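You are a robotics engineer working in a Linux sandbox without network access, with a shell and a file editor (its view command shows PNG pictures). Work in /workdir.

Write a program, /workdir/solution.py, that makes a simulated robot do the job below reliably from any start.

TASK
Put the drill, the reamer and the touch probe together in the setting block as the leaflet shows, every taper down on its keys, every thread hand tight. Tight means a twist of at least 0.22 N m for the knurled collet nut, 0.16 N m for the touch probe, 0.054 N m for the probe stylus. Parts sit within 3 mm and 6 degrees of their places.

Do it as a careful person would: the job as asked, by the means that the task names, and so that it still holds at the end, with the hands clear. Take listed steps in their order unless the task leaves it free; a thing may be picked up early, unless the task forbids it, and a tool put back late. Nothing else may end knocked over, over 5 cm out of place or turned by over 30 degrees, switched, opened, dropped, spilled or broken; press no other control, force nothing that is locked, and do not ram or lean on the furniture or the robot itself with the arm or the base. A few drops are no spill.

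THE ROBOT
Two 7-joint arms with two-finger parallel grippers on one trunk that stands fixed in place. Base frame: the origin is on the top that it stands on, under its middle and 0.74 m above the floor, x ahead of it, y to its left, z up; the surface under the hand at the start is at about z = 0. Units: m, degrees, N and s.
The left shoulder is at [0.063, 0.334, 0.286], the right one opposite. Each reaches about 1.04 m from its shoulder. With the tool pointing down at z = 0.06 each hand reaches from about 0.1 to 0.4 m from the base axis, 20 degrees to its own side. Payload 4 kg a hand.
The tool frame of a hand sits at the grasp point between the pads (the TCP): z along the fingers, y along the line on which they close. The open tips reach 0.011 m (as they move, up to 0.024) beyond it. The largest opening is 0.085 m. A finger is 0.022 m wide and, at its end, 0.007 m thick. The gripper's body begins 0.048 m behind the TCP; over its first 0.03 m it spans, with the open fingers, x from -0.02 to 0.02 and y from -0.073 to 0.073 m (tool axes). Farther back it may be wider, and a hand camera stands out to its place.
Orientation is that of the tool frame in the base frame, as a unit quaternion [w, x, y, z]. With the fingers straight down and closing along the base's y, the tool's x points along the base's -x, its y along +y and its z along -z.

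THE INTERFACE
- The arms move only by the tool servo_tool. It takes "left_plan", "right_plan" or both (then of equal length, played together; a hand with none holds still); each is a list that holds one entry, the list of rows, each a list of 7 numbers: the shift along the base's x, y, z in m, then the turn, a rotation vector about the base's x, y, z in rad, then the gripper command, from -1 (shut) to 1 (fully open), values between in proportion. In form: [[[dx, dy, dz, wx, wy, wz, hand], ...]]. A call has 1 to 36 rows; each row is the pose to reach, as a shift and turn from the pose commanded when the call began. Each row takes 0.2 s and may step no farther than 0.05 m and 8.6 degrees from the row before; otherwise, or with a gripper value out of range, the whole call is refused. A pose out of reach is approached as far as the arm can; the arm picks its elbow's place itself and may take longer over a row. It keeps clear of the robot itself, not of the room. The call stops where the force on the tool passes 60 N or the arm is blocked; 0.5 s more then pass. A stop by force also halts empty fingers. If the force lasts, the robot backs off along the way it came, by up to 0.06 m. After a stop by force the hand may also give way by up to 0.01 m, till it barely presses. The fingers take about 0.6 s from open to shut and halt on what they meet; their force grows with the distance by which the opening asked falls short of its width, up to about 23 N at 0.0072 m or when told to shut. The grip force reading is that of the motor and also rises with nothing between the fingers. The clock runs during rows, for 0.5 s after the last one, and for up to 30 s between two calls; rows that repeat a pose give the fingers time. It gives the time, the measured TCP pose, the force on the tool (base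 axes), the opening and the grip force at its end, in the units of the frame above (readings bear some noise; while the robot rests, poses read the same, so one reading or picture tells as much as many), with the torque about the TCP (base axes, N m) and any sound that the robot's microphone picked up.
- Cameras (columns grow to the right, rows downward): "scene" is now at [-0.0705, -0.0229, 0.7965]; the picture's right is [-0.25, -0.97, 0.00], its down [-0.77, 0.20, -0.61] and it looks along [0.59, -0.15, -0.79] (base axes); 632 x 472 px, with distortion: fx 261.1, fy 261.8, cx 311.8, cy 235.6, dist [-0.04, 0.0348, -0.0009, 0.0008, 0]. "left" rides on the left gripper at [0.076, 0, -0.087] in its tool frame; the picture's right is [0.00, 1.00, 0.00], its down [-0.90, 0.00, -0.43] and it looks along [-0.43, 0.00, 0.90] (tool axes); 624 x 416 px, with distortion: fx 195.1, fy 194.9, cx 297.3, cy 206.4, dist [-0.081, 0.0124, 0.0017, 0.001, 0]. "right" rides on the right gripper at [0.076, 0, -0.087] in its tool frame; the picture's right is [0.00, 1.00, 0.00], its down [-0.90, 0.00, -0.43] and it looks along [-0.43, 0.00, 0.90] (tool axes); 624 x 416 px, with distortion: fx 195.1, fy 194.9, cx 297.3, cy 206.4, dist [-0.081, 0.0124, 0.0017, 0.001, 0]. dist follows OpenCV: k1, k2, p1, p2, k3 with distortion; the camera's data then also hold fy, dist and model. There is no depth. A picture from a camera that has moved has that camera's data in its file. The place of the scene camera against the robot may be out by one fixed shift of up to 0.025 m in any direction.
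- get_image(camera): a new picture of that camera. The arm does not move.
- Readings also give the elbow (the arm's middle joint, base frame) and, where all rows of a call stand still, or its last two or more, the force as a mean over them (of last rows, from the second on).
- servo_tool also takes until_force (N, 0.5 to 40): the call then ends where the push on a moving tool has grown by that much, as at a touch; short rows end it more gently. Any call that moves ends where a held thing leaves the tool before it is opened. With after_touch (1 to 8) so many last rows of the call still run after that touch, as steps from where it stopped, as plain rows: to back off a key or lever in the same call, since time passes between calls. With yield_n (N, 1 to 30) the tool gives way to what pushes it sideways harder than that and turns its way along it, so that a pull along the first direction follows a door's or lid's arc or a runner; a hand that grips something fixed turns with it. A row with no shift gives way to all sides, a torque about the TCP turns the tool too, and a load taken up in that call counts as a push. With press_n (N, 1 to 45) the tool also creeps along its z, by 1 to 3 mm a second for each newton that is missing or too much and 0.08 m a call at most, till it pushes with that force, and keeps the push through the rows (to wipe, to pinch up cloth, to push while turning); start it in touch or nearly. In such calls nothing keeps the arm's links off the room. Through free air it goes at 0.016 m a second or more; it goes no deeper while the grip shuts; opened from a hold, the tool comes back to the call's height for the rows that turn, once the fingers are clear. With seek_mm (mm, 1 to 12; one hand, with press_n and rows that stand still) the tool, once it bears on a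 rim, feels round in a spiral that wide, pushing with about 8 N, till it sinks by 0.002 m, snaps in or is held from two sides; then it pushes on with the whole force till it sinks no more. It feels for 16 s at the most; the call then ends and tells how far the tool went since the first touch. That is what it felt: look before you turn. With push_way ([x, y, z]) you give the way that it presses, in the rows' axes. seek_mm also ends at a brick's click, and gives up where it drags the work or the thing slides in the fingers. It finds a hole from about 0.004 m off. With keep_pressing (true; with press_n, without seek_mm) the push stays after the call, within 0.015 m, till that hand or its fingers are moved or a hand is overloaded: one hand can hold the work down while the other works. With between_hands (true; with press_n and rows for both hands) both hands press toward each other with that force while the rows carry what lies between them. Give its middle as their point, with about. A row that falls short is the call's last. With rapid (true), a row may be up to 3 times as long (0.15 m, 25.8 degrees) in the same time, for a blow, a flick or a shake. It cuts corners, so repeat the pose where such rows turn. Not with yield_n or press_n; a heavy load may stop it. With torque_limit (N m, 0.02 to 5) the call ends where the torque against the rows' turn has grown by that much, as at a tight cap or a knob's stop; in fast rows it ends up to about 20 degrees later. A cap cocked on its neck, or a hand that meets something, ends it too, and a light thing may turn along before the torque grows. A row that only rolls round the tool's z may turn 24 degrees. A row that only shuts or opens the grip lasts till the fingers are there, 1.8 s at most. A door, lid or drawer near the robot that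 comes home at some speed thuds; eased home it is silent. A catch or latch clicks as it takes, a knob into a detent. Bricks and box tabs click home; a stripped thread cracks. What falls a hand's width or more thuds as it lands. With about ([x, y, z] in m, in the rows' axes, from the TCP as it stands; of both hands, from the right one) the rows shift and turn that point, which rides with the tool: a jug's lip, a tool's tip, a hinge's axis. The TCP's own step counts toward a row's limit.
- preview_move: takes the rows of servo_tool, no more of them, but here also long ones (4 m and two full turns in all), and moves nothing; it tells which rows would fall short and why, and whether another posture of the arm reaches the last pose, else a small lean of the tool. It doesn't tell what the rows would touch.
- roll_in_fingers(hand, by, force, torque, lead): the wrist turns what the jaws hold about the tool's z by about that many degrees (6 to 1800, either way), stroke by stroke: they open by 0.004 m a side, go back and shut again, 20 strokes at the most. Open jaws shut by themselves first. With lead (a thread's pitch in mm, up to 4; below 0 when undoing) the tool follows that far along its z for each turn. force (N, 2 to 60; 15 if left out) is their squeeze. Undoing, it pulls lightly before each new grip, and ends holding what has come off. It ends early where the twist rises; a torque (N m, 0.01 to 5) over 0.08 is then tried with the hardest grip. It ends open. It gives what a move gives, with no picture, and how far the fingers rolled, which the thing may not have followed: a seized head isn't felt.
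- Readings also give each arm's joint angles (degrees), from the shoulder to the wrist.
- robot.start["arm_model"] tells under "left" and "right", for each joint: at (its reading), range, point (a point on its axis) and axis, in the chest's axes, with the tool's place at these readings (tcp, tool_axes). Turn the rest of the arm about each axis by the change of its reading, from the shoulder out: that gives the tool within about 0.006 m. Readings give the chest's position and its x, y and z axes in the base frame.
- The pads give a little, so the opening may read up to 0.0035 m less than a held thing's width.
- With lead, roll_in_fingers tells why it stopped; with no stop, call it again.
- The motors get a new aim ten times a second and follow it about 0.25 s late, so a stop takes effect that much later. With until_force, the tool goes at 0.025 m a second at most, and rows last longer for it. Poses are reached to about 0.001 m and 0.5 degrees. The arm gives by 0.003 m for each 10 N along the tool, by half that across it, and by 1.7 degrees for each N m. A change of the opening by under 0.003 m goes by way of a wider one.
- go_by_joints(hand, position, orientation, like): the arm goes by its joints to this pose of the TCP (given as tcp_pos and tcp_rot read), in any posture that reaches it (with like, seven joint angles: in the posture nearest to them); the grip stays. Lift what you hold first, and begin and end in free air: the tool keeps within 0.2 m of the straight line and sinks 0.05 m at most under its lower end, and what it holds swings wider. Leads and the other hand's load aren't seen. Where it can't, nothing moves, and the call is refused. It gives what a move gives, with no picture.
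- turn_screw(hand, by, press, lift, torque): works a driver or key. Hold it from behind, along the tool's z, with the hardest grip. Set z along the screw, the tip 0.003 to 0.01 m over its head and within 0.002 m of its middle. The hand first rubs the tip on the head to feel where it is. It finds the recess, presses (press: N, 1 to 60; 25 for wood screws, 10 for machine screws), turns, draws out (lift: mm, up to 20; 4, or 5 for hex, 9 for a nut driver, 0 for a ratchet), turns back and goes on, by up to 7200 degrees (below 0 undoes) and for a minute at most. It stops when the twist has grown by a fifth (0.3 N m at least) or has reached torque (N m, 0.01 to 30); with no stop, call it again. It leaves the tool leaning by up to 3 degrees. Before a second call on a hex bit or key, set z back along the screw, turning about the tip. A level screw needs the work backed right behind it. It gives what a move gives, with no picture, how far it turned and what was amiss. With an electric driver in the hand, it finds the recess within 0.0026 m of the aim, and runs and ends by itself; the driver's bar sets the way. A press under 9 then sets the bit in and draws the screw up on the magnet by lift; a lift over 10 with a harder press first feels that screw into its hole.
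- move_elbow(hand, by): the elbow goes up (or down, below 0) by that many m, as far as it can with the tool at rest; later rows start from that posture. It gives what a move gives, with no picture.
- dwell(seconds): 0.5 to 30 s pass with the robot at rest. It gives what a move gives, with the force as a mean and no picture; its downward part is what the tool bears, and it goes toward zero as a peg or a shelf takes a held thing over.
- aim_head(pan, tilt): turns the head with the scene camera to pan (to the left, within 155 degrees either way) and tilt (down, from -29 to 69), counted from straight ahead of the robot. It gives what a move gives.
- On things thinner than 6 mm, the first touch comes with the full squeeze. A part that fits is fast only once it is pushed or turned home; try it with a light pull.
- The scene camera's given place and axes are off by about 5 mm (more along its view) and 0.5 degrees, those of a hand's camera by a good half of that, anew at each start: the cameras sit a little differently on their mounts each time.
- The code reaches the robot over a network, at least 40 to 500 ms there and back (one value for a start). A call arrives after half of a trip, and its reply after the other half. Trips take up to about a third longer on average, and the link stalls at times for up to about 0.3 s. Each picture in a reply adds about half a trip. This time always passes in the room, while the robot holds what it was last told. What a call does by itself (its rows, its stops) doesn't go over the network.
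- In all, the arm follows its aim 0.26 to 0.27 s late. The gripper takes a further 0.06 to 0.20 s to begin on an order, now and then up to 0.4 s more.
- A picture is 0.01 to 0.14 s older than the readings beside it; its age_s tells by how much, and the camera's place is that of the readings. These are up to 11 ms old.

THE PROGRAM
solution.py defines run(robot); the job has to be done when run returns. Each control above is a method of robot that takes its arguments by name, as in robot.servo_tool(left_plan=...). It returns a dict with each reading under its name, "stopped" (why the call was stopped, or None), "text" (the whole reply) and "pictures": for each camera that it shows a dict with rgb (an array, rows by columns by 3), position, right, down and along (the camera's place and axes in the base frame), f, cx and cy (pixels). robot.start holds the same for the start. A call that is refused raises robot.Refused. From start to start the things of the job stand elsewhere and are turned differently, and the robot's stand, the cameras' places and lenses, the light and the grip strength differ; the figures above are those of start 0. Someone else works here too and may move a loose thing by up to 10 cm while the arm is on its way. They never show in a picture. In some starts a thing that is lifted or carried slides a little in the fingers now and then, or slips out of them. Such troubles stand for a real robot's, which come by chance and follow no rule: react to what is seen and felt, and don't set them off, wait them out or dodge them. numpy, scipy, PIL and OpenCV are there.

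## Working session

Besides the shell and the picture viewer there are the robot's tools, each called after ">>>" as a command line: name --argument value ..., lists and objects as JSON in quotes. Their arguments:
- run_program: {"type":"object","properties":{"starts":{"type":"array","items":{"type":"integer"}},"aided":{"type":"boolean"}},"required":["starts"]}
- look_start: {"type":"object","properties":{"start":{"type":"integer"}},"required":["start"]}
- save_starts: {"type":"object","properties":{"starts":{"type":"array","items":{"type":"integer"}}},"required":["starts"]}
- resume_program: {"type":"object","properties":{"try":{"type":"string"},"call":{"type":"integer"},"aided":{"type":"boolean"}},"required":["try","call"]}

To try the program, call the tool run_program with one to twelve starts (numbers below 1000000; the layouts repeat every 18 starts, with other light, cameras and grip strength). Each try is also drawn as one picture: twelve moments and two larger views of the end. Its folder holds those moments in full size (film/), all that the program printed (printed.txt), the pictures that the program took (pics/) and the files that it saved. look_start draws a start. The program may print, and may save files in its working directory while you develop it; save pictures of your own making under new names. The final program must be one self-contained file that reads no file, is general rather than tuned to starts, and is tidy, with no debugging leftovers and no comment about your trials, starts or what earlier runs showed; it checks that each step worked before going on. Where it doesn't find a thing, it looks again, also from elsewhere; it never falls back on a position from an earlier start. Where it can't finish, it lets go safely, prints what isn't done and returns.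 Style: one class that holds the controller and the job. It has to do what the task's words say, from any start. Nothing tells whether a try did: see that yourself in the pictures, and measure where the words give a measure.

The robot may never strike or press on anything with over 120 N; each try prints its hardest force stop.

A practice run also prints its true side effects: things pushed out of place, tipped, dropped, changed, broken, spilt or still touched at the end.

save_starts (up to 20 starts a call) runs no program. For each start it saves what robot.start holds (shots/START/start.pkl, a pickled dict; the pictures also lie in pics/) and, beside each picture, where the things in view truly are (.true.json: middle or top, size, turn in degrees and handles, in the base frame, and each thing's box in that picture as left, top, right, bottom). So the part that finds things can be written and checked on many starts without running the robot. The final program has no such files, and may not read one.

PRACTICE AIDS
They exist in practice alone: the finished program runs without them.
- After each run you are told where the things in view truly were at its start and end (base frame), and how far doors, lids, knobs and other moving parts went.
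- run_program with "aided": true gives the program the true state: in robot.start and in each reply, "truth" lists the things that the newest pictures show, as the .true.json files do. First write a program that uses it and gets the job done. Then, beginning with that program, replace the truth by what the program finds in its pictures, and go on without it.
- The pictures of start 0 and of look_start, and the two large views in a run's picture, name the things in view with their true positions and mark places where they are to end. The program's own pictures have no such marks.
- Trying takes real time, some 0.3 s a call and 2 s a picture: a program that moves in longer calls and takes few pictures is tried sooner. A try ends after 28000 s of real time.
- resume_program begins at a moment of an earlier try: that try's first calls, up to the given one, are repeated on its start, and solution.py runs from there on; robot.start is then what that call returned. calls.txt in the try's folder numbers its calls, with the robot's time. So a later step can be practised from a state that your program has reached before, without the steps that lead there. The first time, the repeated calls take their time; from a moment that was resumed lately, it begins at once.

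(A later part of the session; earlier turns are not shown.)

View /workdir/runs/002_start4/pics/000_scene.png

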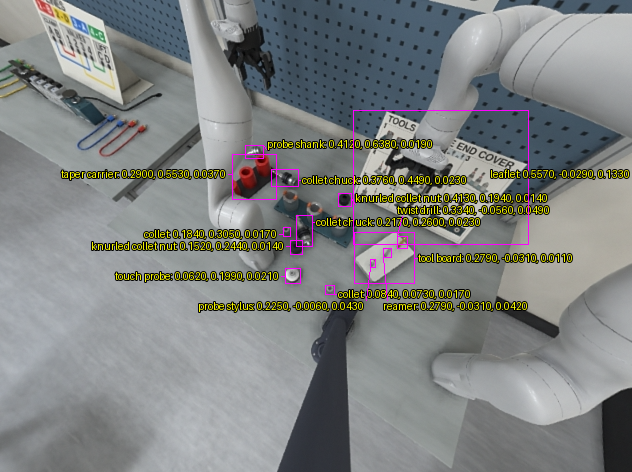

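View /workdir/shots/4/pics/000_right.png

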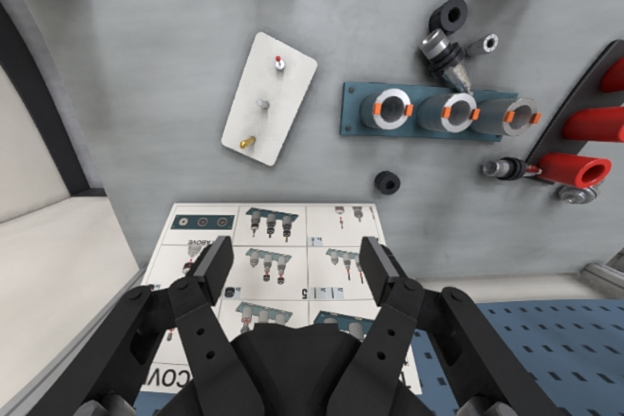

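```bash
mkdir -p /workdir/dev; cd /workdir/dev; cat > xlib.py <<'EOF'
import numpy as np, cv2, pickle, time, os
from scipy.spatial.transform import Rotation as Rot
np.set_printoptions(precision=4, suppress=True, linewidth=160)
def q2R(q): return Rot.from_quat([q[1],q[2],q[3],q[0]]).as_matrix()
def R2q(R):
    q=Rot.from_matrix(R).as_quat(); return [float(q[3]),float(q[0]),float(q[1]),float(q[2])]
def rv(v): return Rot.from_rotvec(np.asarray(v,float)).as_matrix()
def Rz(d): return rv([0,0,np.radians(d)])
def Ry(d): return rv([0,np.radians(d),0])
def Rx(d): return rv([np.radians(d),0,0])
DOWN=np.diag([-1.,1,-1])
class X:
    def __init__(s,robot):
        s.r=robot; s.last=robot.start; s.g={h:(1.0 if robot.start[h+'_opening']>0.08 else -1.0) for h in ('left','right')}; s.n=0
    def pose(s,h): return np.array(s.last[h+'_tcp_pos']), q2R(s.last[h+'_tcp_rot'])
    def show(s,h,tag=''):
        r=s.last; p,R=s.pose(h)
        print(tag,'t',r['t'],h,'p',p,'z',R[:,2],'x',R[:,0],'F',r[h+'_force'],'M',r[h+'_moment'],'o',r[h+'_opening'],'gf',r[h+'_gripper_force'],'q',r[h+'_joint angles'],'stop',r['stopped'],flush=True)
    def call(s,name,**k):
        r=getattr(s.r,name)(**k)
        if 'left_tcp_pos' in r or 'right_tcp_pos' in r:
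            s.last={**s.last,**r}
        return r
    def move(s,h,p=None,R=None,g=None,step=0.04,ang=8,hold=0,**k):
        p0,R0=s.pose(h)
        p=p0 if p is None else np.array(p,float); R=R0 if R is None else R
        if g is not None: s.g[h]=g
        d=p-p0; w=Rot.from_matrix(R@R0.T).as_rotvec()
        n=int(max(1,np.ceil(np.linalg.norm(d)/step),np.ceil(np.degrees(np.linalg.norm(w))/ang)))
        m=min(n,36-hold)
        rows=[[*map(float,d*(i+1)/n),*map(float,w*(i+1)/n),float(s.g[h])] for i in range(m)]
        rows+= [rows[-1]]*hold
        r=s.call('servo_tool',**{h+'_plan':[rows]},**k)
        if m<n and not r['stopped']: return s.move(h,p,R,None,step,ang,hold,**k)
        return r
    def pic(s,c,name=None):
        r=s.r.get_image(camera=c); p=r['pictures'][c]
        if name: pickle.dump((p,{k:v for k,v in s.last.items() if k not in('pictures','arm_model')},r.get('truth')),open(name+'.pkl','wb'))
        return p
    def joints(s,h,p,R,like=None):
        k={} if like is None else {'like':[float(a) for a in like]}
        return s.call('go_by_joints',hand=h,position=[float(a) for a in p],orientation=R2q(R),**k)
EOF
cat > e1.py <<'EOF'
def run(robot):
    x=X(robot); print(os.getcwd(), [a for a in dir(robot) if not a.startswith('_')])
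    print(robot.start.get('truth'))
    R=Ry(-25)@DOWN
    r=x.move('right',[0.40,-0.03,0.30],R); print(r['text']); print(r.keys(), r['pictures'].keys())
    x.pic('right','a0')
    R=Ry(-50)@DOWN
    for y in (-0.03,0.10,-0.16):
        for z,xx in ((0.31,0.51),(0.25,0.48),(0.19,0.45)):
            x.move('right',[xx,y,z],R); x.show('right'); x.pic('right')
        x.move('right',[0.44,y,0.3],R)
EOF
cat xlib.py e1.py > ../solution.py
```

```text
(no output)
```

>>> run_program --starts '[4]' --aided true

```text
start 4: the program ran to its end; ended at 21 s after 23 calls; force stops 0; side effects: none; picture: runs/003_start4/film.png
truly, at the start (base frame, m): collet chuck middle [0.376, 0.449, 0.023], turned -2.0 degrees; collet middle [0.084, 0.073, 0.017], turned -156.0 degrees; collet chuck middle [0.217, 0.26, 0.023], turned -39.0 degrees; collet middle [0.184, 0.305, 0.017], turned -160.0 degrees; twist drill middle [0.334, -0.056, 0.049], turned -115.0 degrees; reamer middle [0.279, -0.031, 0.042], turned -115.0 degrees; probe shank middle [0.412, 0.638, 0.019], turned 18.0 degrees; knurled collet nut middle [0.413, 0.194, 0.014], turned 142.0 degrees; knurled collet nut middle [0.152, 0.244, 0.014], turned -30.0 degrees; touch probe middle [0.062, 0.199, 0.021], turned -52.0 degrees; probe stylus middle [0.225, -0.006, 0.043], turned -115.0 degrees; leaflet middle [0.557, -0.029, 0.133], turned -90.0 degrees; tool board middle [0.279, -0.031, 0.011], turned -115.0 degrees; taper carrier middle [0.29, 0.553, 0.037], turned -101.0 degrees
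truly, at the end (base frame, m): collet chuck middle [0.376, 0.449, 0.023], turned -2.0 degrees; collet middle [0.084, 0.073, 0.017], turned -156.0 degrees; collet chuck middle [0.217, 0.26, 0.023], turned -39.0 degrees; collet middle [0.184, 0.305, 0.017], turned -160.0 degrees; twist drill middle [0.334, -0.056, 0.049], turned -115.0 degrees; reamer middle [0.279, -0.031, 0.042], turned -115.0 degrees; probe shank middle [0.412, 0.638, 0.019], turned 18.0 degrees; knurled collet nut middle [0.413, 0.194, 0.014], turned 142.0 degrees; knurled collet nut middle [0.152, 0.244, 0.014], turned -30.0 degrees; touch probe middle [0.062, 0.199, 0.021], turned -52.0 degrees; probe stylus middle [0.225, -0.006, 0.043], turned -115.0 degrees; leaflet middle [0.557, -0.029, 0.133], turned -90.0 degrees; taper carrier middle [0.29, 0.553, 0.037], turned -101.0 degrees; tool board middle [0.279, -0.031, 0.011], turned -115.0 degrees
e tool's z of: [350.0, -60.0]
chest position: [0.0001, -0.0001, 0.2858]
chest axes: [[1.0, 0.0, 0.0], [0.0, 1.0, 0.0], [0.0, 0.0, 1.0]]
head pan, tilt: [31.2, 64.0]
dict_keys(['stopped', 'text', 't', 'left_tcp_pos', 'left_tcp_rot', 'left_force', 'left_moment', 'left_opening', 'left_gripper_force', 'left_joint angles', 'left_elbow', 'right_tcp_pos', 'right_tcp_rot', 'right_force', 'right_moment', 'right_opening', 'right_gripper_force', 'right_joint angles', 'right_elbow', "right joints allow a turn about the tool's z of", 'chest position', 'chest axes', 'head pan, tilt', 'truth', 'pictures']) dict_keys([])
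 t 3.0 right p [ 0.5084 -0.0288  0.3088] z [ 0.7667  0.0008 -0.6421] x [-0.6421 -0.0018 -0.7667] F [0.2, -0.1, -0.5] M [0.01, -0.03, 0.0] o 0.0852 gf 0.1 q [70.7, 15.7, 19.9, 110.7, 61.7, 37.6, 81.6] stop None
 t 4.2 right p [ 0.4825 -0.0293  0.2507] z [ 0.7695 -0.0018 -0.6386] x [-0.6386 -0.0009 -0.7695] F [-0.1, -0.5, 0.7] M [0.0, -0.05, -0.03] o 0.0852 gf 0.1 q [75.1, 20.2, 21.5, 118.7, 74.2, 34.4, 61.8] stop None
 t 5.3 right p [ 0.4492 -0.0304  0.1895] z [ 0.7649 -0.0018 -0.6441] x [-0.6441 -0.0008 -0.7649] F [-0.7, 0.7, -0.2] M [-0.01, 0.01, 0.01] o 0.0852 gf 0.0 q [80.5, 27.0, 23.2, 125.6, 86.5, 32.5, 40.1] stop None
 t 9.1 right p [0.5099 0.1    0.312 ] z [ 0.7667  0.001  -0.6421] x [-0.6421  0.0027 -0.7667] F [-0.1, 0.6, -0.9] M [0.0, -0.02, -0.01] o 0.0852 gf 0.1 q [72.2, 28.6, 13.2, 89.4, 52.4, 48.6, 86.6] stop None
 t 10.4 right p [0.4817 0.0979 0.2498] z [ 0.7695 -0.0054 -0.6386] x [-0.6386 -0.0026 -0.7695] F [-0.3, 0.4, -0.7] M [-0.03, 0.01, 0.0] o 0.0852 gf 0.0 q [76.8, 32.0, 15.1, 97.2, 58.6, 44.5, 73.4] stop None
 t 11.7 right p [0.4488 0.1022 0.1911] z [ 0.7638  0.0036 -0.6455] x [-0.6455  0.0017 -0.7638] F [-0.6, 0.7, -0.1] M [-0.04, 0.01, 0.03] o 0.0852 gf 0.1 q [81.5, 36.6, 16.5, 102.6, 63.7, 41.0, 60.4] stop None
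 t 16.0 right p [ 0.5101 -0.1595  0.3082] z [ 0.7649  0.0019 -0.6441] x [-0.6441  0.0053 -0.7649] F [0.2, -0.2, -0.7] M [0.0, -0.01, 0.02] o 0.0852 gf 0.1 q [59.9, 3.5, 22.9, 125.7, 74.2, 27.4, 80.5] stop None
 t 18.1 right p [ 0.481  -0.1613  0.2525] z [ 0.7666  0.0025 -0.6421] x [-0.642  -0.0054 -0.7666] F [-0.7, 0.0, -0.5] M [-0.03, -0.02, 0.05] o 0.0852 gf 0.0 q [61.1, 8.1, 21.1, 135.5, 98.7, 27.7, 49.9] stop None
 t 19.5 right p [ 0.4471 -0.1596  0.1894] z [ 0.7667  0.     -0.6421] x [-0.6421  0.     -0.7667] F [0.2, -0.1, -1.2] M [0.0, 0.0, -0.02] o 0.0852 gf 0.0 q [53.2, 17.6, 5.9, 144.0, 117.2, 37.9, 20.4] stop None
```

```bash
cd /workdir/runs/003_start4; ls . pics; head -c 5000 printed.txt; cat calls.txt | head -5; python3 -c "
import cv2,numpy as np,glob
fs=sorted(glob.glob('pics/*right.png'))
print(fs)
ims=[cv2.imread(f)[::-1,::-1] for f in fs[-9:]]
cv2.imwrite('/workdir/view/a.png',np.vstack([np.hstack(ims[i*3:i*3+3]) for i in range(3)]))
"
```

```text
.:
a0.pkl
calls.txt
film
film.png
pics
printed.txt
solution.py

pics:
000_left.json
000_left.png
000_right.json
000_right.png
000_scene.json
000_scene.png
002_right.json
002_right.png
004_right.json
004_right.png
006_right.json
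006_right.png
009_right.json
009_right.png
012_right.json
012_right.png
015_right.json
015_right.png
017_right.json
017_right.png
021_right.json
021_right.png
023_right.json
023_right.png
025_right.json
025_right.png
/workdir/runs/003_start4 ['Refused', 'start']
[{'name': 'collet chuck', 'centre': [0.376, 0.449, 0.023], 'size': [0.046, 0.046, 0.118], 'yaw': -2.0, 'tilt': 89, 'foot_top_z': [-0.001, 0.047]}, {'name': 'collet', 'centre': [0.084, 0.073, 0.017], 'size': [0.025, 0.025, 0.034], 'yaw': -156.0, 'tilt': 0, 'foot_top_z': [0.0, 0.034]}, {'name': 'collet chuck', 'centre': [0.217, 0.26, 0.023], 'size': [0.046, 0.046, 0.118], 'yaw': -39.0, 'tilt': 89, 'foot_top_z': [-0.01, 0.056]}, {'name': 'collet', 'centre': [0.184, 0.305, 0.017], 'size': [0.025, 0.025, 0.034], 'yaw': -160.0, 'tilt': 0, 'foot_top_z': [0.0, 0.034]}, {'name': 'twist drill', 'centre': [0.334, -0.056, 0.049], 'size': [0.01, 0.01, 0.089], 'yaw': -115.0, 'tilt': 0, 'foot_top_z': [0.004, 0.093]}, {'name': 'reamer', 'centre': [0.279, -0.031, 0.042], 'size': [0.01, 0.01, 0.076], 'yaw': -115.0, 'tilt': 0, 'foot_top_z': [0.004, 0.08]}, {'name': 'probe shank', 'centre': [0.412, 0.638, 0.019], 'size': [0.046, 0.046, 0.107], 'yaw': 18.0, 'tilt': 74, 'foot_top_z': [-0.027, 0.065]}, {'name': 'knurled collet nut', 'centre': [0.413, 0.194, 0.014], 'size': [0.043, 0.043, 0.027], 'yaw': 142.0, 'tilt': 0, 'foot_top_z': [0.0, 0.027]}, {'name': 'knurled collet nut', 'centre': [0.152, 0.244, 0.014], 'size': [0.043, 0.043, 0.027], 'yaw': -30.0, 'tilt': 0, 'foot_top_z': [0.0, 0.027]}, {'name': 'touch probe', 'centre': [0.062, 0.199, 0.021], 'size': [0.044, 0.044, 0.042], 'yaw': -52.0, 'tilt': 0, 'foot_top_z': [0.0, 0.042]}, {'name': 'probe stylus', 'centre': [0.225, -0.006, 0.043], 'size': [0.013, 0.013, 0.054], 'yaw': -115.0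, 'tilt': 0, 'foot_top_z': [0.016, 0.071]}, {'name': 'leaflet', 'centre': [0.557, -0.029, 0.133], 'size': [0.42, 0.193, 0.265], 'yaw': -90.0, 'tilt': 0, 'foot_top_z': [0.0, 0.265]}, {'name': 'tool board', 'centre': [0.279, -0.031, 0.011], 'size': [0.1, 0.18, 0.022], 'yaw': -115.0, 'tilt': 0, 'foot_top_z': [0.0, 0.022]}, {'name': 'taper carrier', 'centre': [0.29, 0.553, 0.037], 'size': [0.1, 0.23, 0.074], 'yaw': -101.0, 'tilt': 0, 'foot_top_z': [0.0, 0.074]}]
t: 1.4
left_tcp_pos: [0.4584, 0.5723, 0.3183]
left_tcp_rot: [0.0, 0.0, 1.0, 0.0]
left_force: [-0.1, 0.0, -0.7]
left_moment: [0.01, 0.01, 0.01]
left_opening: 0.0851
left_gripper_force: 0.0
left_joint angles: [-8.5, 23.6, 35.7, 78.1, -13.6, 82.6, -136.3]
left_elbow: [0.2292, 0.3628, 0.6679]
right_tcp_pos: [0.3997, -0.0302, 0.3004]
right_tcp_rot: [0.215, 0.001, 0.977, 0.001]
right_force: [-0.6, 0.2, 0.0]
right_moment: [-0.01, -0.03, -0.03]
right_opening: 0.0852
right_gripper_force: 0.0
right_joint angles: [57.2, 10.1, 2.9, 102.0, 23.8, 55.3, 113.9]
right_elbow: [0.1067, -0.2718, 0.6988]
right joints allow a turn about the tool's z of: [350.0, -60.0]
chest position: [0.0001, -0.0001, 0.2858]
chest axes: [[1.0, 0.0, 0.0], [0.0, 1.0, 0.0], [0.0, 0.0, 1.0]]
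head pan, tilt: [31.2, 64.0]
dict_keys(['stopped', 'text', 't', 'left_tcp_pos', 'left_tcp_rot', 'left_force', 'left_moment', 'left_opening', 'left_gripper_force', 'left_joint angles', 'left_elbow', 'right_tcp_pos', 'right_tcp_rot', 'right_force', 'right_moment', 'right_opening', 'right_gripper_force', 'right_joint angles', 'right_elbow', "right joints allow a turn about the tool's z of", 'chest position', 'chest axes', 'head pan, tilt', 'truth', 'pictures']) dict_keys([])
 t 3.0 right p [ 0.5084 -0.0288  0.3088] z [ 0.7667  0.0008 -0.6421] x [-0.6421 -0.0018 -0.7667] F [0.2, -0.1, -0.5] M [0.01, -0.03, 0.0] o 0.0852 gf 0.1 q [70.7, 15.7, 19.9, 110.7, 61.7, 37.6, 81.6] stop None
 t 4.2 right p [ 0.4825 -0.0293  0.2507] z [ 0.7695 -0.0018 -0.6386] x [-0.6386 -0.0009 -0.7695] F [-0.1, -0.5, 0.7] M [0.0, -0.05, -0.03] o 0.0852 gf 0.1 q [75.1, 20.2, 21.5, 118.7, 74.2, 34.4, 61.8] stop None
 t 5.3 right p [ 0.4492 -0.0304  0.1895] z [ 0.7649 -0.0018 -0.6441] x [-0.6441 -0.0008 -0.7649] F [-0.7, 0.7, -0.2] M [-0.01, 0.01, 0.01] o 0.0852 gf 0.0 q [80.5, 27.0, 23.2, 125.6, 86.5, 32.5, 40.1] stop None
 t 9.1 right p [0.5099 0.1    0.312 ] z [ 0.7667  0.001  -0.6421] x [-0.6421  0.0027 -0.7667] F [-0.1, 0.6, -0.9] M [0.0, -0.02, -0.01] o 0.0852 gf 0.1 q [72.2, 28.6, 13.2, 89.4, 52.4, 48.6, 86.6] stop None
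 t 10.4 right p [0.4817 0.0979 0.2498] z [ 0.7695 -0.0054 -0.6386] x [-0.6386 -0.0026 -0.7695] F [-0.3, 0.4, -0.7] M [-0.03, 0.01, 0.0] o 0.0852 gf 0.0 q [76.8, 32.0, 15.1, 97.2, 58.6, 44.5, 73.4] stop None
 t 11.7 right p [0.4488 0.1022 0.1911] z [ 0.7638  0.0036 -0.6455] x [-0.6455  0.0017 -0.7638] F [-0.6, 0.7, -0.1] M [-0.04, 0.01, 0.03] o 0.0852 gf 0.1 q [81.5, 36.6, 16.5, 102.6, 63.7, 41.0, 60.4] stop None
 t 16.0 right p [ 0.5101 -0.1595  0.3082] z [ 0.7649  0.0019 -0.6441] x [-0.6441  0.0053 -0.7649] F [0.2, -0.2, -0.7] M [0.0, -0.01, 0.02] o 0.0852 gf 0.1 q [59.9, 3.5, 22.9, 125.7, 74.2, 27.4, 80.5] stop None
 t 18.1 right p [ 0.481  -0.1613  0.2525] z [ 0.7666  0.0025 -0.6421] x [-0.642  -0.0054 -0.7666] F [-0.7, 0.0, -0.5] M [-0.03, -0.02, 0.05] o 0.0852 gf 0.0 q [61.1, 8.1, 21.1, 135.5, 98.7, 27.7, 49.9] stop None
 t 19.5 right p [ 0.4471 -0.1596  0.181 1.4 s servo_tool
2 1.5 s get_image
3 3.0 s servo_tool
4 3.1 s get_image
5 4.2 s servo_tool
['pics/000_right.png', 'pics/002_right.png', 'pics/004_right.png', 'pics/006_right.png', 'pics/009_right.png', 'pics/012_right.png', 'pics/015_right.png', 'pics/017_right.png', 'pics/021_right.png', 'pics/023_right.png', 'pics/025_right.png']
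```

View /workdir/view/a.png

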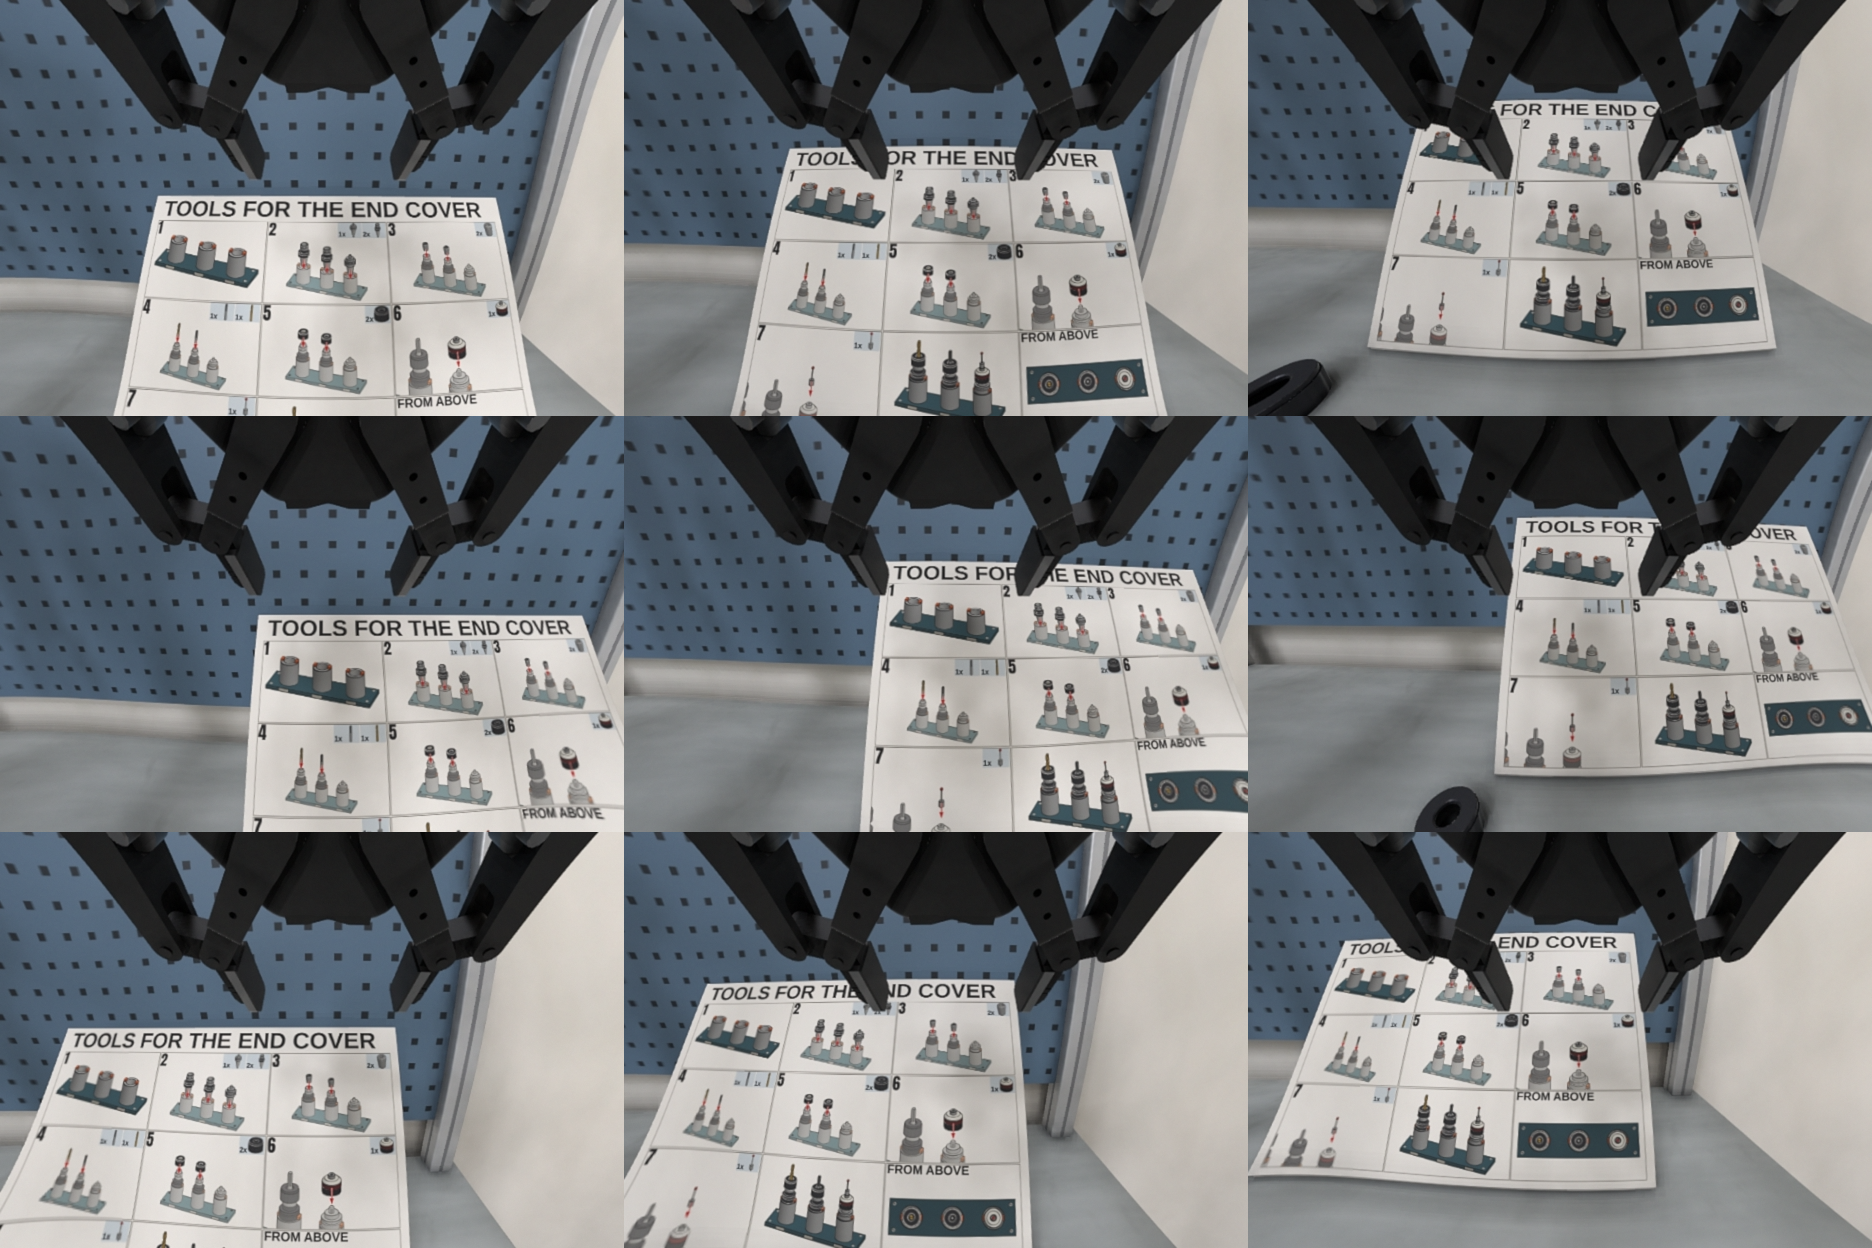

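```bash
cd /workdir; python3 -c "
import cv2,numpy as np,glob
a=cv2.imread('runs/003_start4/pics/006_right.png')[::-1,::-1][140:416,110:560]
b=cv2.imread('runs/003_start4/pics/009_right.png')[::-1,::-1][220:360,110:560]
cv2.imwrite('view/a.png',cv2.resize(np.vstack([a,b]),None,fx=3.5,fy=3.5,interpolation=cv2.INTER_CUBIC))
import json
ims=[]
for i in range(18):
    im=cv2.imread(f'shots/{i}/pics/000_scene.png')
    g=im.astype(int)
    t=[t for t in json.load(open(f'shots/{i}/pics/000_scene.true.json'))['things'] if t['name']=='leaflet']
    if not t: continue
    l,tp,r,b=t[0]['box']; cx,cy=(l+r)//2,(tp+b)//2
    im=cv2.copyMakeBorder(im,100,100,100,100,0)[cy+100-70:cy+170,cx+100-70:cx+170]
    im=cv2.resize(im,None,fx=2.7,fy=2.7,interpolation=cv2.INTER_CUBIC); cv2.putText(im,str(i),(5,25),0,1,(0,0,255),2); ims.append(im)
while len(ims)%5: ims.append(ims[0]*0)
cv2.imwrite('view/b.png',np.vstack([np.hstack(ims[i:i+5]) for i in range(0,len(ims),5)]))
"
```

```text
(no output)
```

View /workdir/view/a.png

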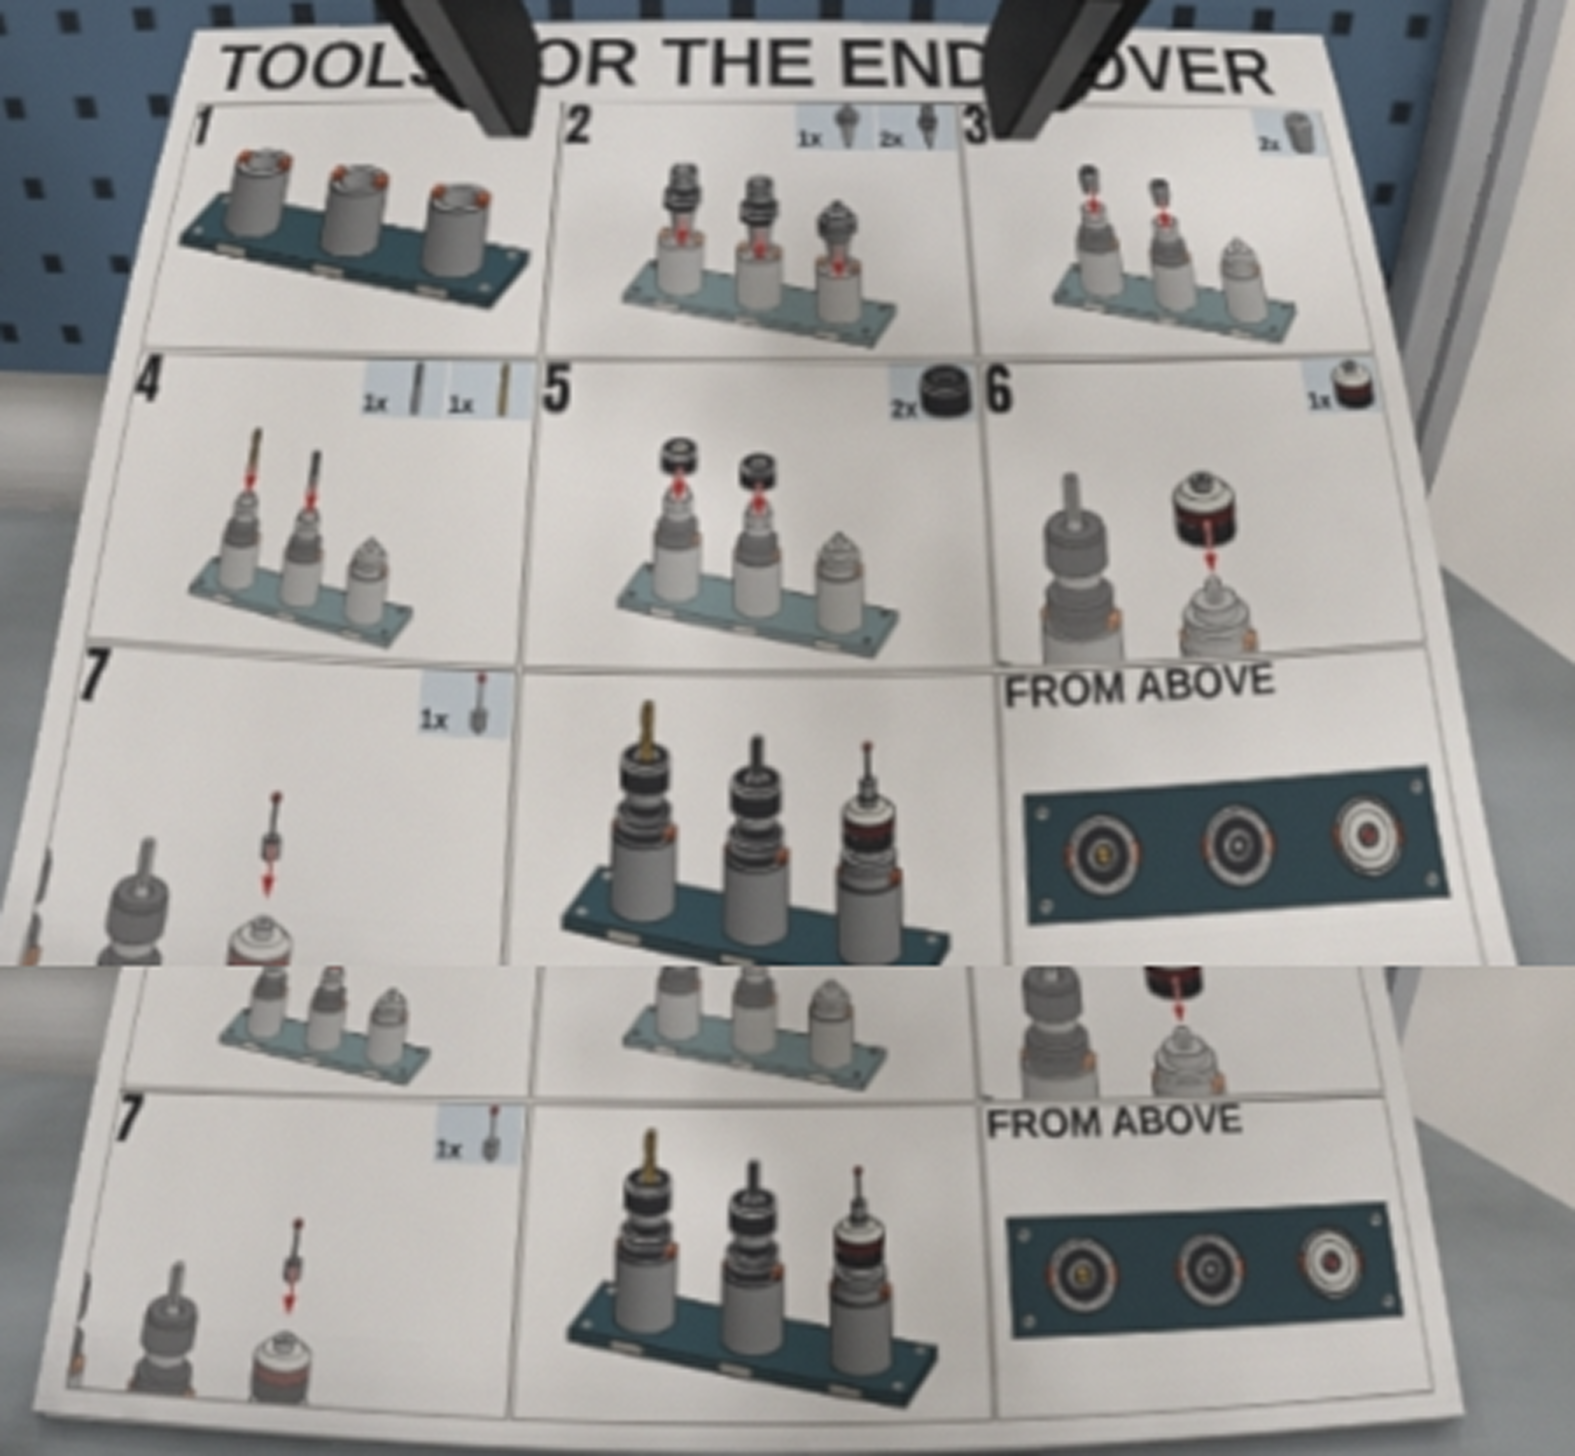

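View /workdir/view/b.png

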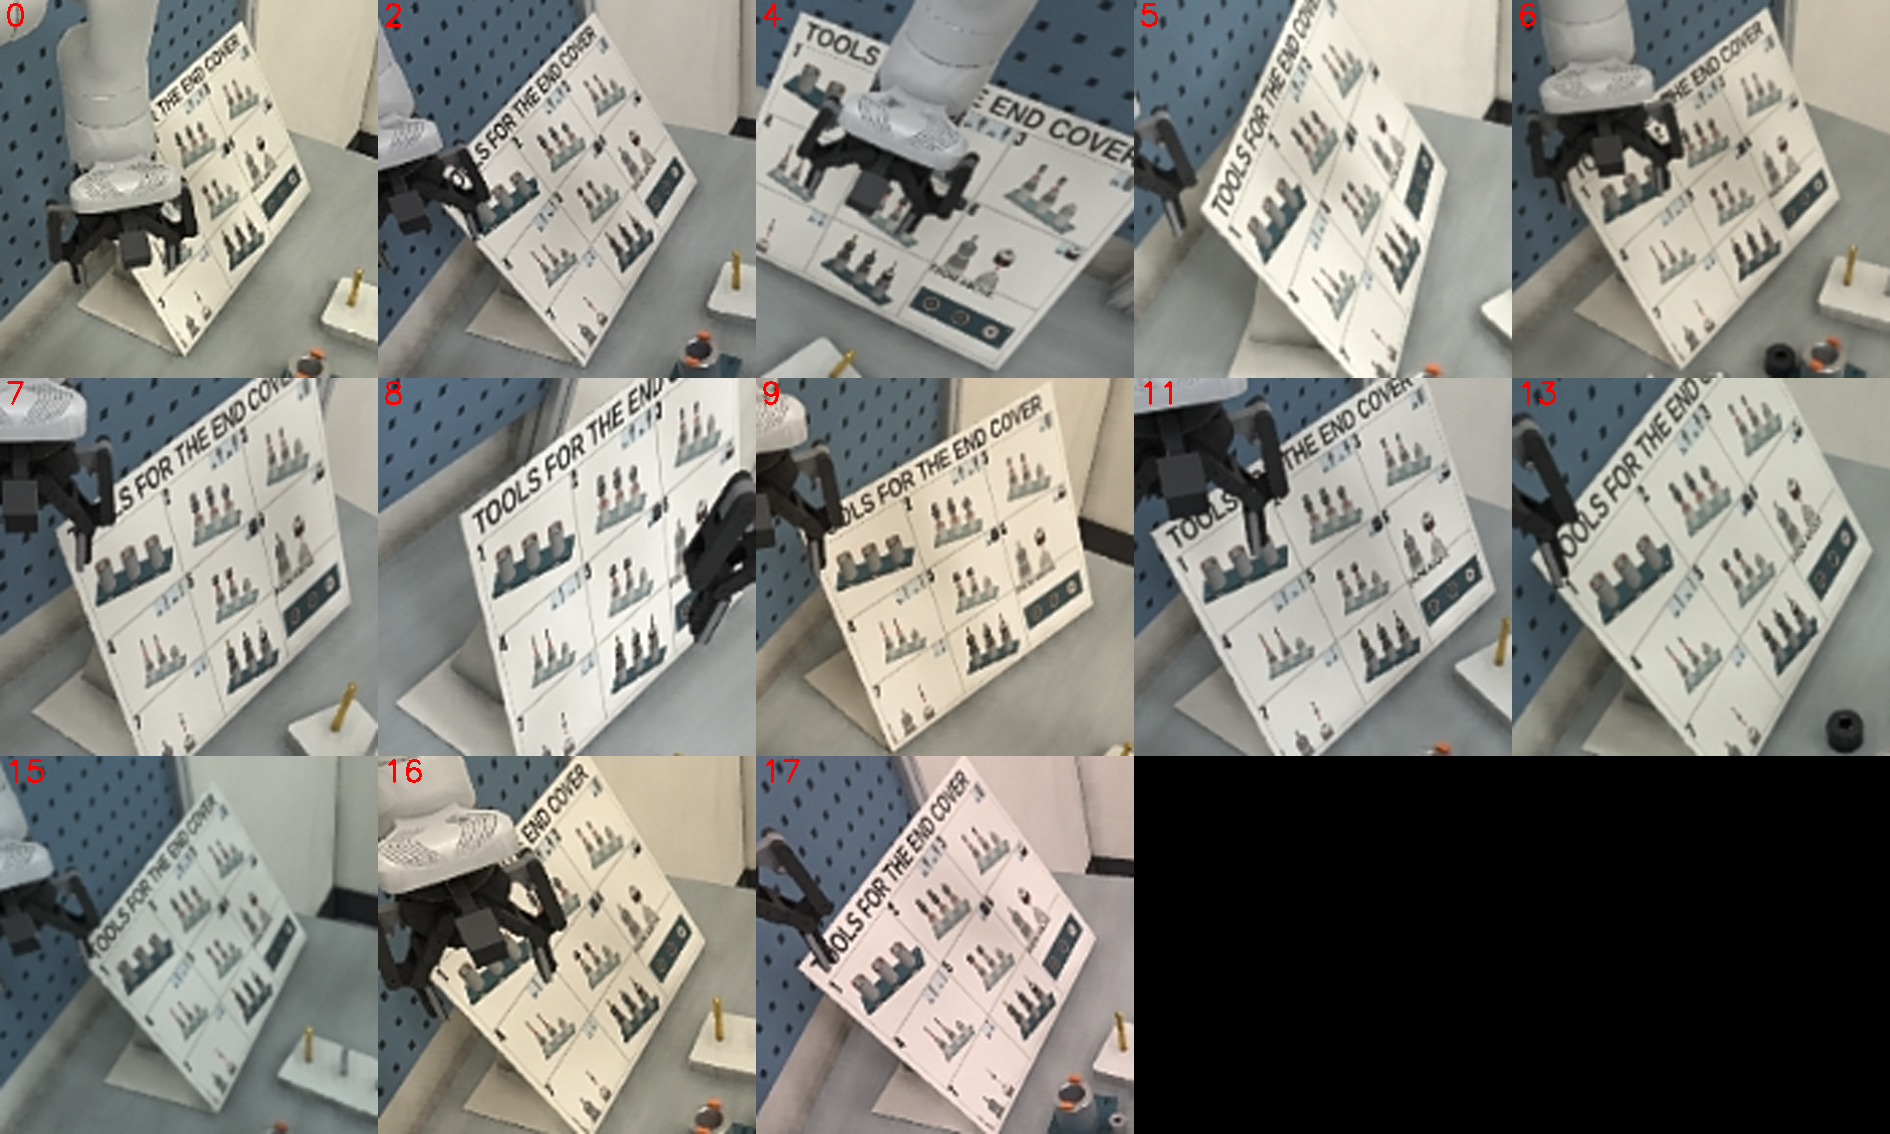

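```bash
cd /workdir/dev; cat >> xlib.py <<'EOF'
CAM=np.array([0.076,0,-0.087])
def viewpose(P,az,tilt,dist,theta=0):
    R=Rz(az)@Ry(-tilt)@DOWN
    d=R@np.array([-np.sin(np.radians(theta)),0,np.cos(np.radians(theta))])
    c=np.array(P)-dist*d
    return c-R@CAM,R
def tour(x,h,P,views,name,zs=0.2):
    for i,(az,tilt,dist,th) in enumerate(views):
        p,R=viewpose(P,az,tilt,dist,th)
        p0,_=x.pose(h)
        x.move(h,[p0[0],p0[1],max(zs,p0[2])])
        x.move(h,[p[0],p[1],max(zs,p[2])],R)
        x.move(h,p,R,until_force=None) if 0 else x.move(h,p,R,hold=2)
        pp,RR=x.pose(h); print(name,i,'err',np.round(pp-p,3),round(np.degrees(Rot.from_matrix(RR@R.T).magnitude()),1),x.last['stopped'],'z',round(p[2],3))
        x.pic(h,f'{name}{i}')
    p0,_=x.pose(h); x.move(h,[p0[0],p0[1],max(zs,p0[2])])
EOF
cat > e2.py <<'EOF'
def run(robot):
    x=X(robot)
    x.move('right',[0.35,-0.5,0.35])
    tour(x,'left',[0.306,0.095,0.023],[(48,0,0.125,0),(48,30,0.09,0),(48,50,0.085,-10),(-42,30,0.10,0),(0,30,0.09,0),(90,30,0.10,0)],'chA')
    tour(x,'left',[0.368,-0.029,0.023],[(29,0,0.125,0),(29,30,0.09,0),(-61,20,0.11,0),(-20,30,0.1,0)],'chB')
    tour(x,'left',[0.123,0.211,0.02],[(0,0,0.125,0),(-76,0,0.125,0),(-76,20,0.1,0),(-120,20,0.1,0)],'sh')
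    x.move('left',[0.4,0.3,0.35],DOWN)
    tour(x,'right',[0.225,-0.282,0.014],[(0,0,0.12,0),(60,30,0.075,0)],'nut')
    tour(x,'right',[0.132,-0.209,0.017],[(60,0,0.12,0),(90,30,0.075,0)],'col')
    tour(x,'right',[0.242,-0.152,0.021],[(90,0,0.15,0),(120,30,0.10,0)],'pro')
    tour(x,'right',[0.419,-0.401,0.05],[(47,0,0.17,0),(-43,0,0.17,0),(-43,45,0.10,0)],'brd')
    tour(x,'right',[0.378,-0.445,0.04],[(-43,45,0.08,0)],'sty')
    tour(x,'right',[0.34,-0.125,0.07],[(45,0,0.2,0),(45,0,0.13,0),(45,30,0.1,0),(45,45,0.16,0),(-45,10,0.13,0)],'blk')
EOF
cat xlib.py e2.py > ../solution.py
```

```text
(no output)
```

>>> run_program --starts '[8]' --aided true

```text
start 8: the program ran to its end; ended at 184 s after 127 calls; force stops 0; side effects: none; picture: runs/004_start8/film.png
truly, at the start (base frame, m): collet chuck middle [0.368, -0.029, 0.023], turned 119.0 degrees; collet middle [0.483, -0.146, 0.017], turned -106.0 degrees; collet chuck middle [0.306, 0.095, 0.023], turned 138.0 degrees; collet middle [0.132, -0.209, 0.017], turned 85.0 degrees; twist drill middle [0.46, -0.356, 0.049], turned -43.0 degrees; reamer middle [0.419, -0.401, 0.042], turned -43.0 degrees; probe shank middle [0.123, 0.211, 0.019], turned 14.0 degrees; knurled collet nut middle [0.225, -0.282, 0.014], turned -156.0 degrees; knurled collet nut middle [0.065, -0.098, 0.014], turned -43.0 degrees; touch probe middle [0.242, -0.152, 0.021], turned -135.0 degrees; probe stylus middle [0.378, -0.445, 0.043], turned -43.0 degrees; tool board middle [0.419, -0.401, 0.011], turned -43.0 degrees; leaflet middle [0.685, -0.302, 0.133], turned -43.0 degrees
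truly, at the end (base frame, m): collet chuck middle [0.368, -0.029, 0.023], turned 119.0 degrees; collet middle [0.483, -0.146, 0.017], turned -106.0 degrees; collet chuck middle [0.306, 0.095, 0.023], turned 138.0 degrees; collet middle [0.132, -0.209, 0.017], turned 85.0 degrees; twist drill middle [0.46, -0.356, 0.049], turned -43.0 degrees; reamer middle [0.419, -0.401, 0.042], turned -43.0 degrees; probe shank middle [0.123, 0.211, 0.019], turned 14.0 degrees; knurled collet nut middle [0.225, -0.282, 0.014], turned -156.0 degrees; knurled collet nut middle [0.065, -0.098, 0.014], turned -43.0 degrees; touch probe middle [0.242, -0.152, 0.021], turned -135.0 degrees; probe stylus middle [0.378, -0.445, 0.043], turned -43.0 degrees; taper carrier middle [0.164, 0.099, 0.037], turned -40.0 degrees; tool board middle [0.419, -0.401, 0.011], turned -43.0 degrees; leaflet middle [0.685, -0.302, 0.133], turned -43.0 degrees
chA 0 err [-0.001 -0.003  0.   ] 0.3 None z 0.061
chA 1 err [ 0.001  0.    -0.   ] 0.3 None z 0.064
chA 2 err [ 0.001 -0.001  0.001] 0.4 None z 0.09
chA 3 err [ 0.002  0.001 -0.002] 0.4 None z 0.072
chA 4 err [0.002 0.    0.002] 0.2 None z 0.064
chA 5 err [0.    0.001 0.002] 0.2 None z 0.072
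chB 0 err [-0.    -0.001  0.001] 0.2 None z 0.061
chB 1 err [0.002 0.002 0.001] 0.3 None z 0.064
chB 2 err [ 0.002  0.002 -0.003] 0.2 None z 0.071
chB 3 err [-0.002 -0.002  0.001] 0.1 None z 0.072
sh 0 err [0.001 0.    0.067] 0.2 None z 0.058
sh 1 err [ 0.002 -0.001  0.074] 0.2 None z 0.058
sh 2 err [-0.    -0.003  0.13 ] 8.2 None z 0.058
sh 3 err [ 0.034 -0.006  0.142] 29.4 None z 0.058
nut 0 err [-0.004  0.005 -0.002] 0.4 None z 0.047
nut 1 err [ 0.014 -0.02   0.158] 21.0 None z 0.042
col 0 err [0.002 0.    0.06 ] 0.2 None z 0.05
col 1 err [ 0.018 -0.003  0.155] 19.6 None z 0.045
pro 0 err [0.001 0.001 0.069] 0.2 None z 0.084
pro 1 err [0.004 0.003 0.01 ] 2.0 None z 0.07
brd 0 err [ 0.     0.002 -0.001] 0.5 None z 0.133
brd 1 err [-0.     0.003  0.   ] 0.4 None z 0.133
brd 2 err [-0.002 -0.002  0.01 ] 1.1 None z 0.113
sty 0 err [0.002 0.006 0.112] 0.5 None z 0.089
blk 0 err [ 0.001 -0.001  0.   ] 0.2 None z 0.183
blk 1 err [ 0.001  0.    -0.001] 0.2 None z 0.113
blk 2 err [-0.001 -0.002 -0.002] 0.2 None z 0.119
blk 3 err [0.021 0.02  0.025] 7.7 None z 0.175
blk 4 err [-0.001  0.002  0.   ] 0.4 None z 0.126
```

```bash
cd /workdir/dev; cat > vlib.py <<'EOF'
import numpy as np, cv2, pickle, json, glob, sys
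np.set_printoptions(precision=4, suppress=True, linewidth=160)
def load(f):
    if f.endswith('.pkl'):
        d=pickle.load(open(f,'rb')); return d[0] if isinstance(d,tuple) else d
    p=json.load(open(f.replace('.png','.json'))); p={k:(np.array(v) if isinstance(v,list) else v) for k,v in p.items()}
    p['rgb']=cv2.imread(f)[:,:,::-1].copy(); return p
def proj(p,P):
    P=np.asarray(P,float); d=P-p['position']; z=d@p['along']; x=d@p['right']/z; y=d@p['down']/z
    k1,k2,p1,p2,k3=p['dist']; r2=x*x+y*y; k=1+r2*(k1+r2*(k2+r2*k3))
    xd=x*k+2*p1*x*y+p2*(r2+2*x*x); yd=y*k+p1*(r2+2*y*y)+2*p2*x*y
    return np.stack([p['f']*xd+p['cx'],p['fy']*yd+p['cy']],-1)
def crop(p,P,half,size=620):
    u,v=proj(p,P); d=np.linalg.norm(np.array(P)-p['position']); h=half/d*p['f']
    s=size/(2*h); M=np.array([[s,0,size/2-s*u],[0,s,size/2-s*v]])
    return cv2.warpAffine(p['rgb'][:,:,::-1].copy(),M,(size,size),flags=cv2.INTER_CUBIC)
def sheet(ims,n,name):
    ims=list(ims)
    H=max(i.shape[0] for i in ims); W=max(i.shape[1] for i in ims)
    ims=[cv2.copyMakeBorder(i,0,H-i.shape[0],0,W-i.shape[1],0) for i in ims]
    while len(ims)%n: ims.append(ims[0]*0)
    cv2.imwrite('/workdir/view/'+name+'.png',np.vstack([np.hstack(ims[i:i+n]) for i in range(0,len(ims),n)]))
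def ortho(p,O,ex,ey,hx,hy,res):
    xs=np.arange(-hx,hx,res); ys=np.arange(-hy,hy,res)
    P=np.array(O)+xs[None,:,None]*np.array(ex)+ys[:,None,None]*np.array(ey)
    uv=proj(p,P).astype(np.float32)
    return cv2.remap(p['rgb'][:,:,::-1].copy(),uv[...,0],uv[...,1],cv2.INTER_CUBIC)
EOF
python3 -c "
from vlib import *
d='../runs/004_start8/'
sheet([crop(load(d+f'chA{i}.pkl'),[0.306,0.095,0.023],0.075) for i in range(6)],3,'a')
sheet([crop(load(d+f'chB{i}.pkl'),[0.368,-0.029,0.023],0.075) for i in range(4)]+[crop(load(d+f'sh{i}.pkl'),[0.123,0.211,0.019],0.075) for i in range(2)],3,'b')
"
```

```text
(no output)
```

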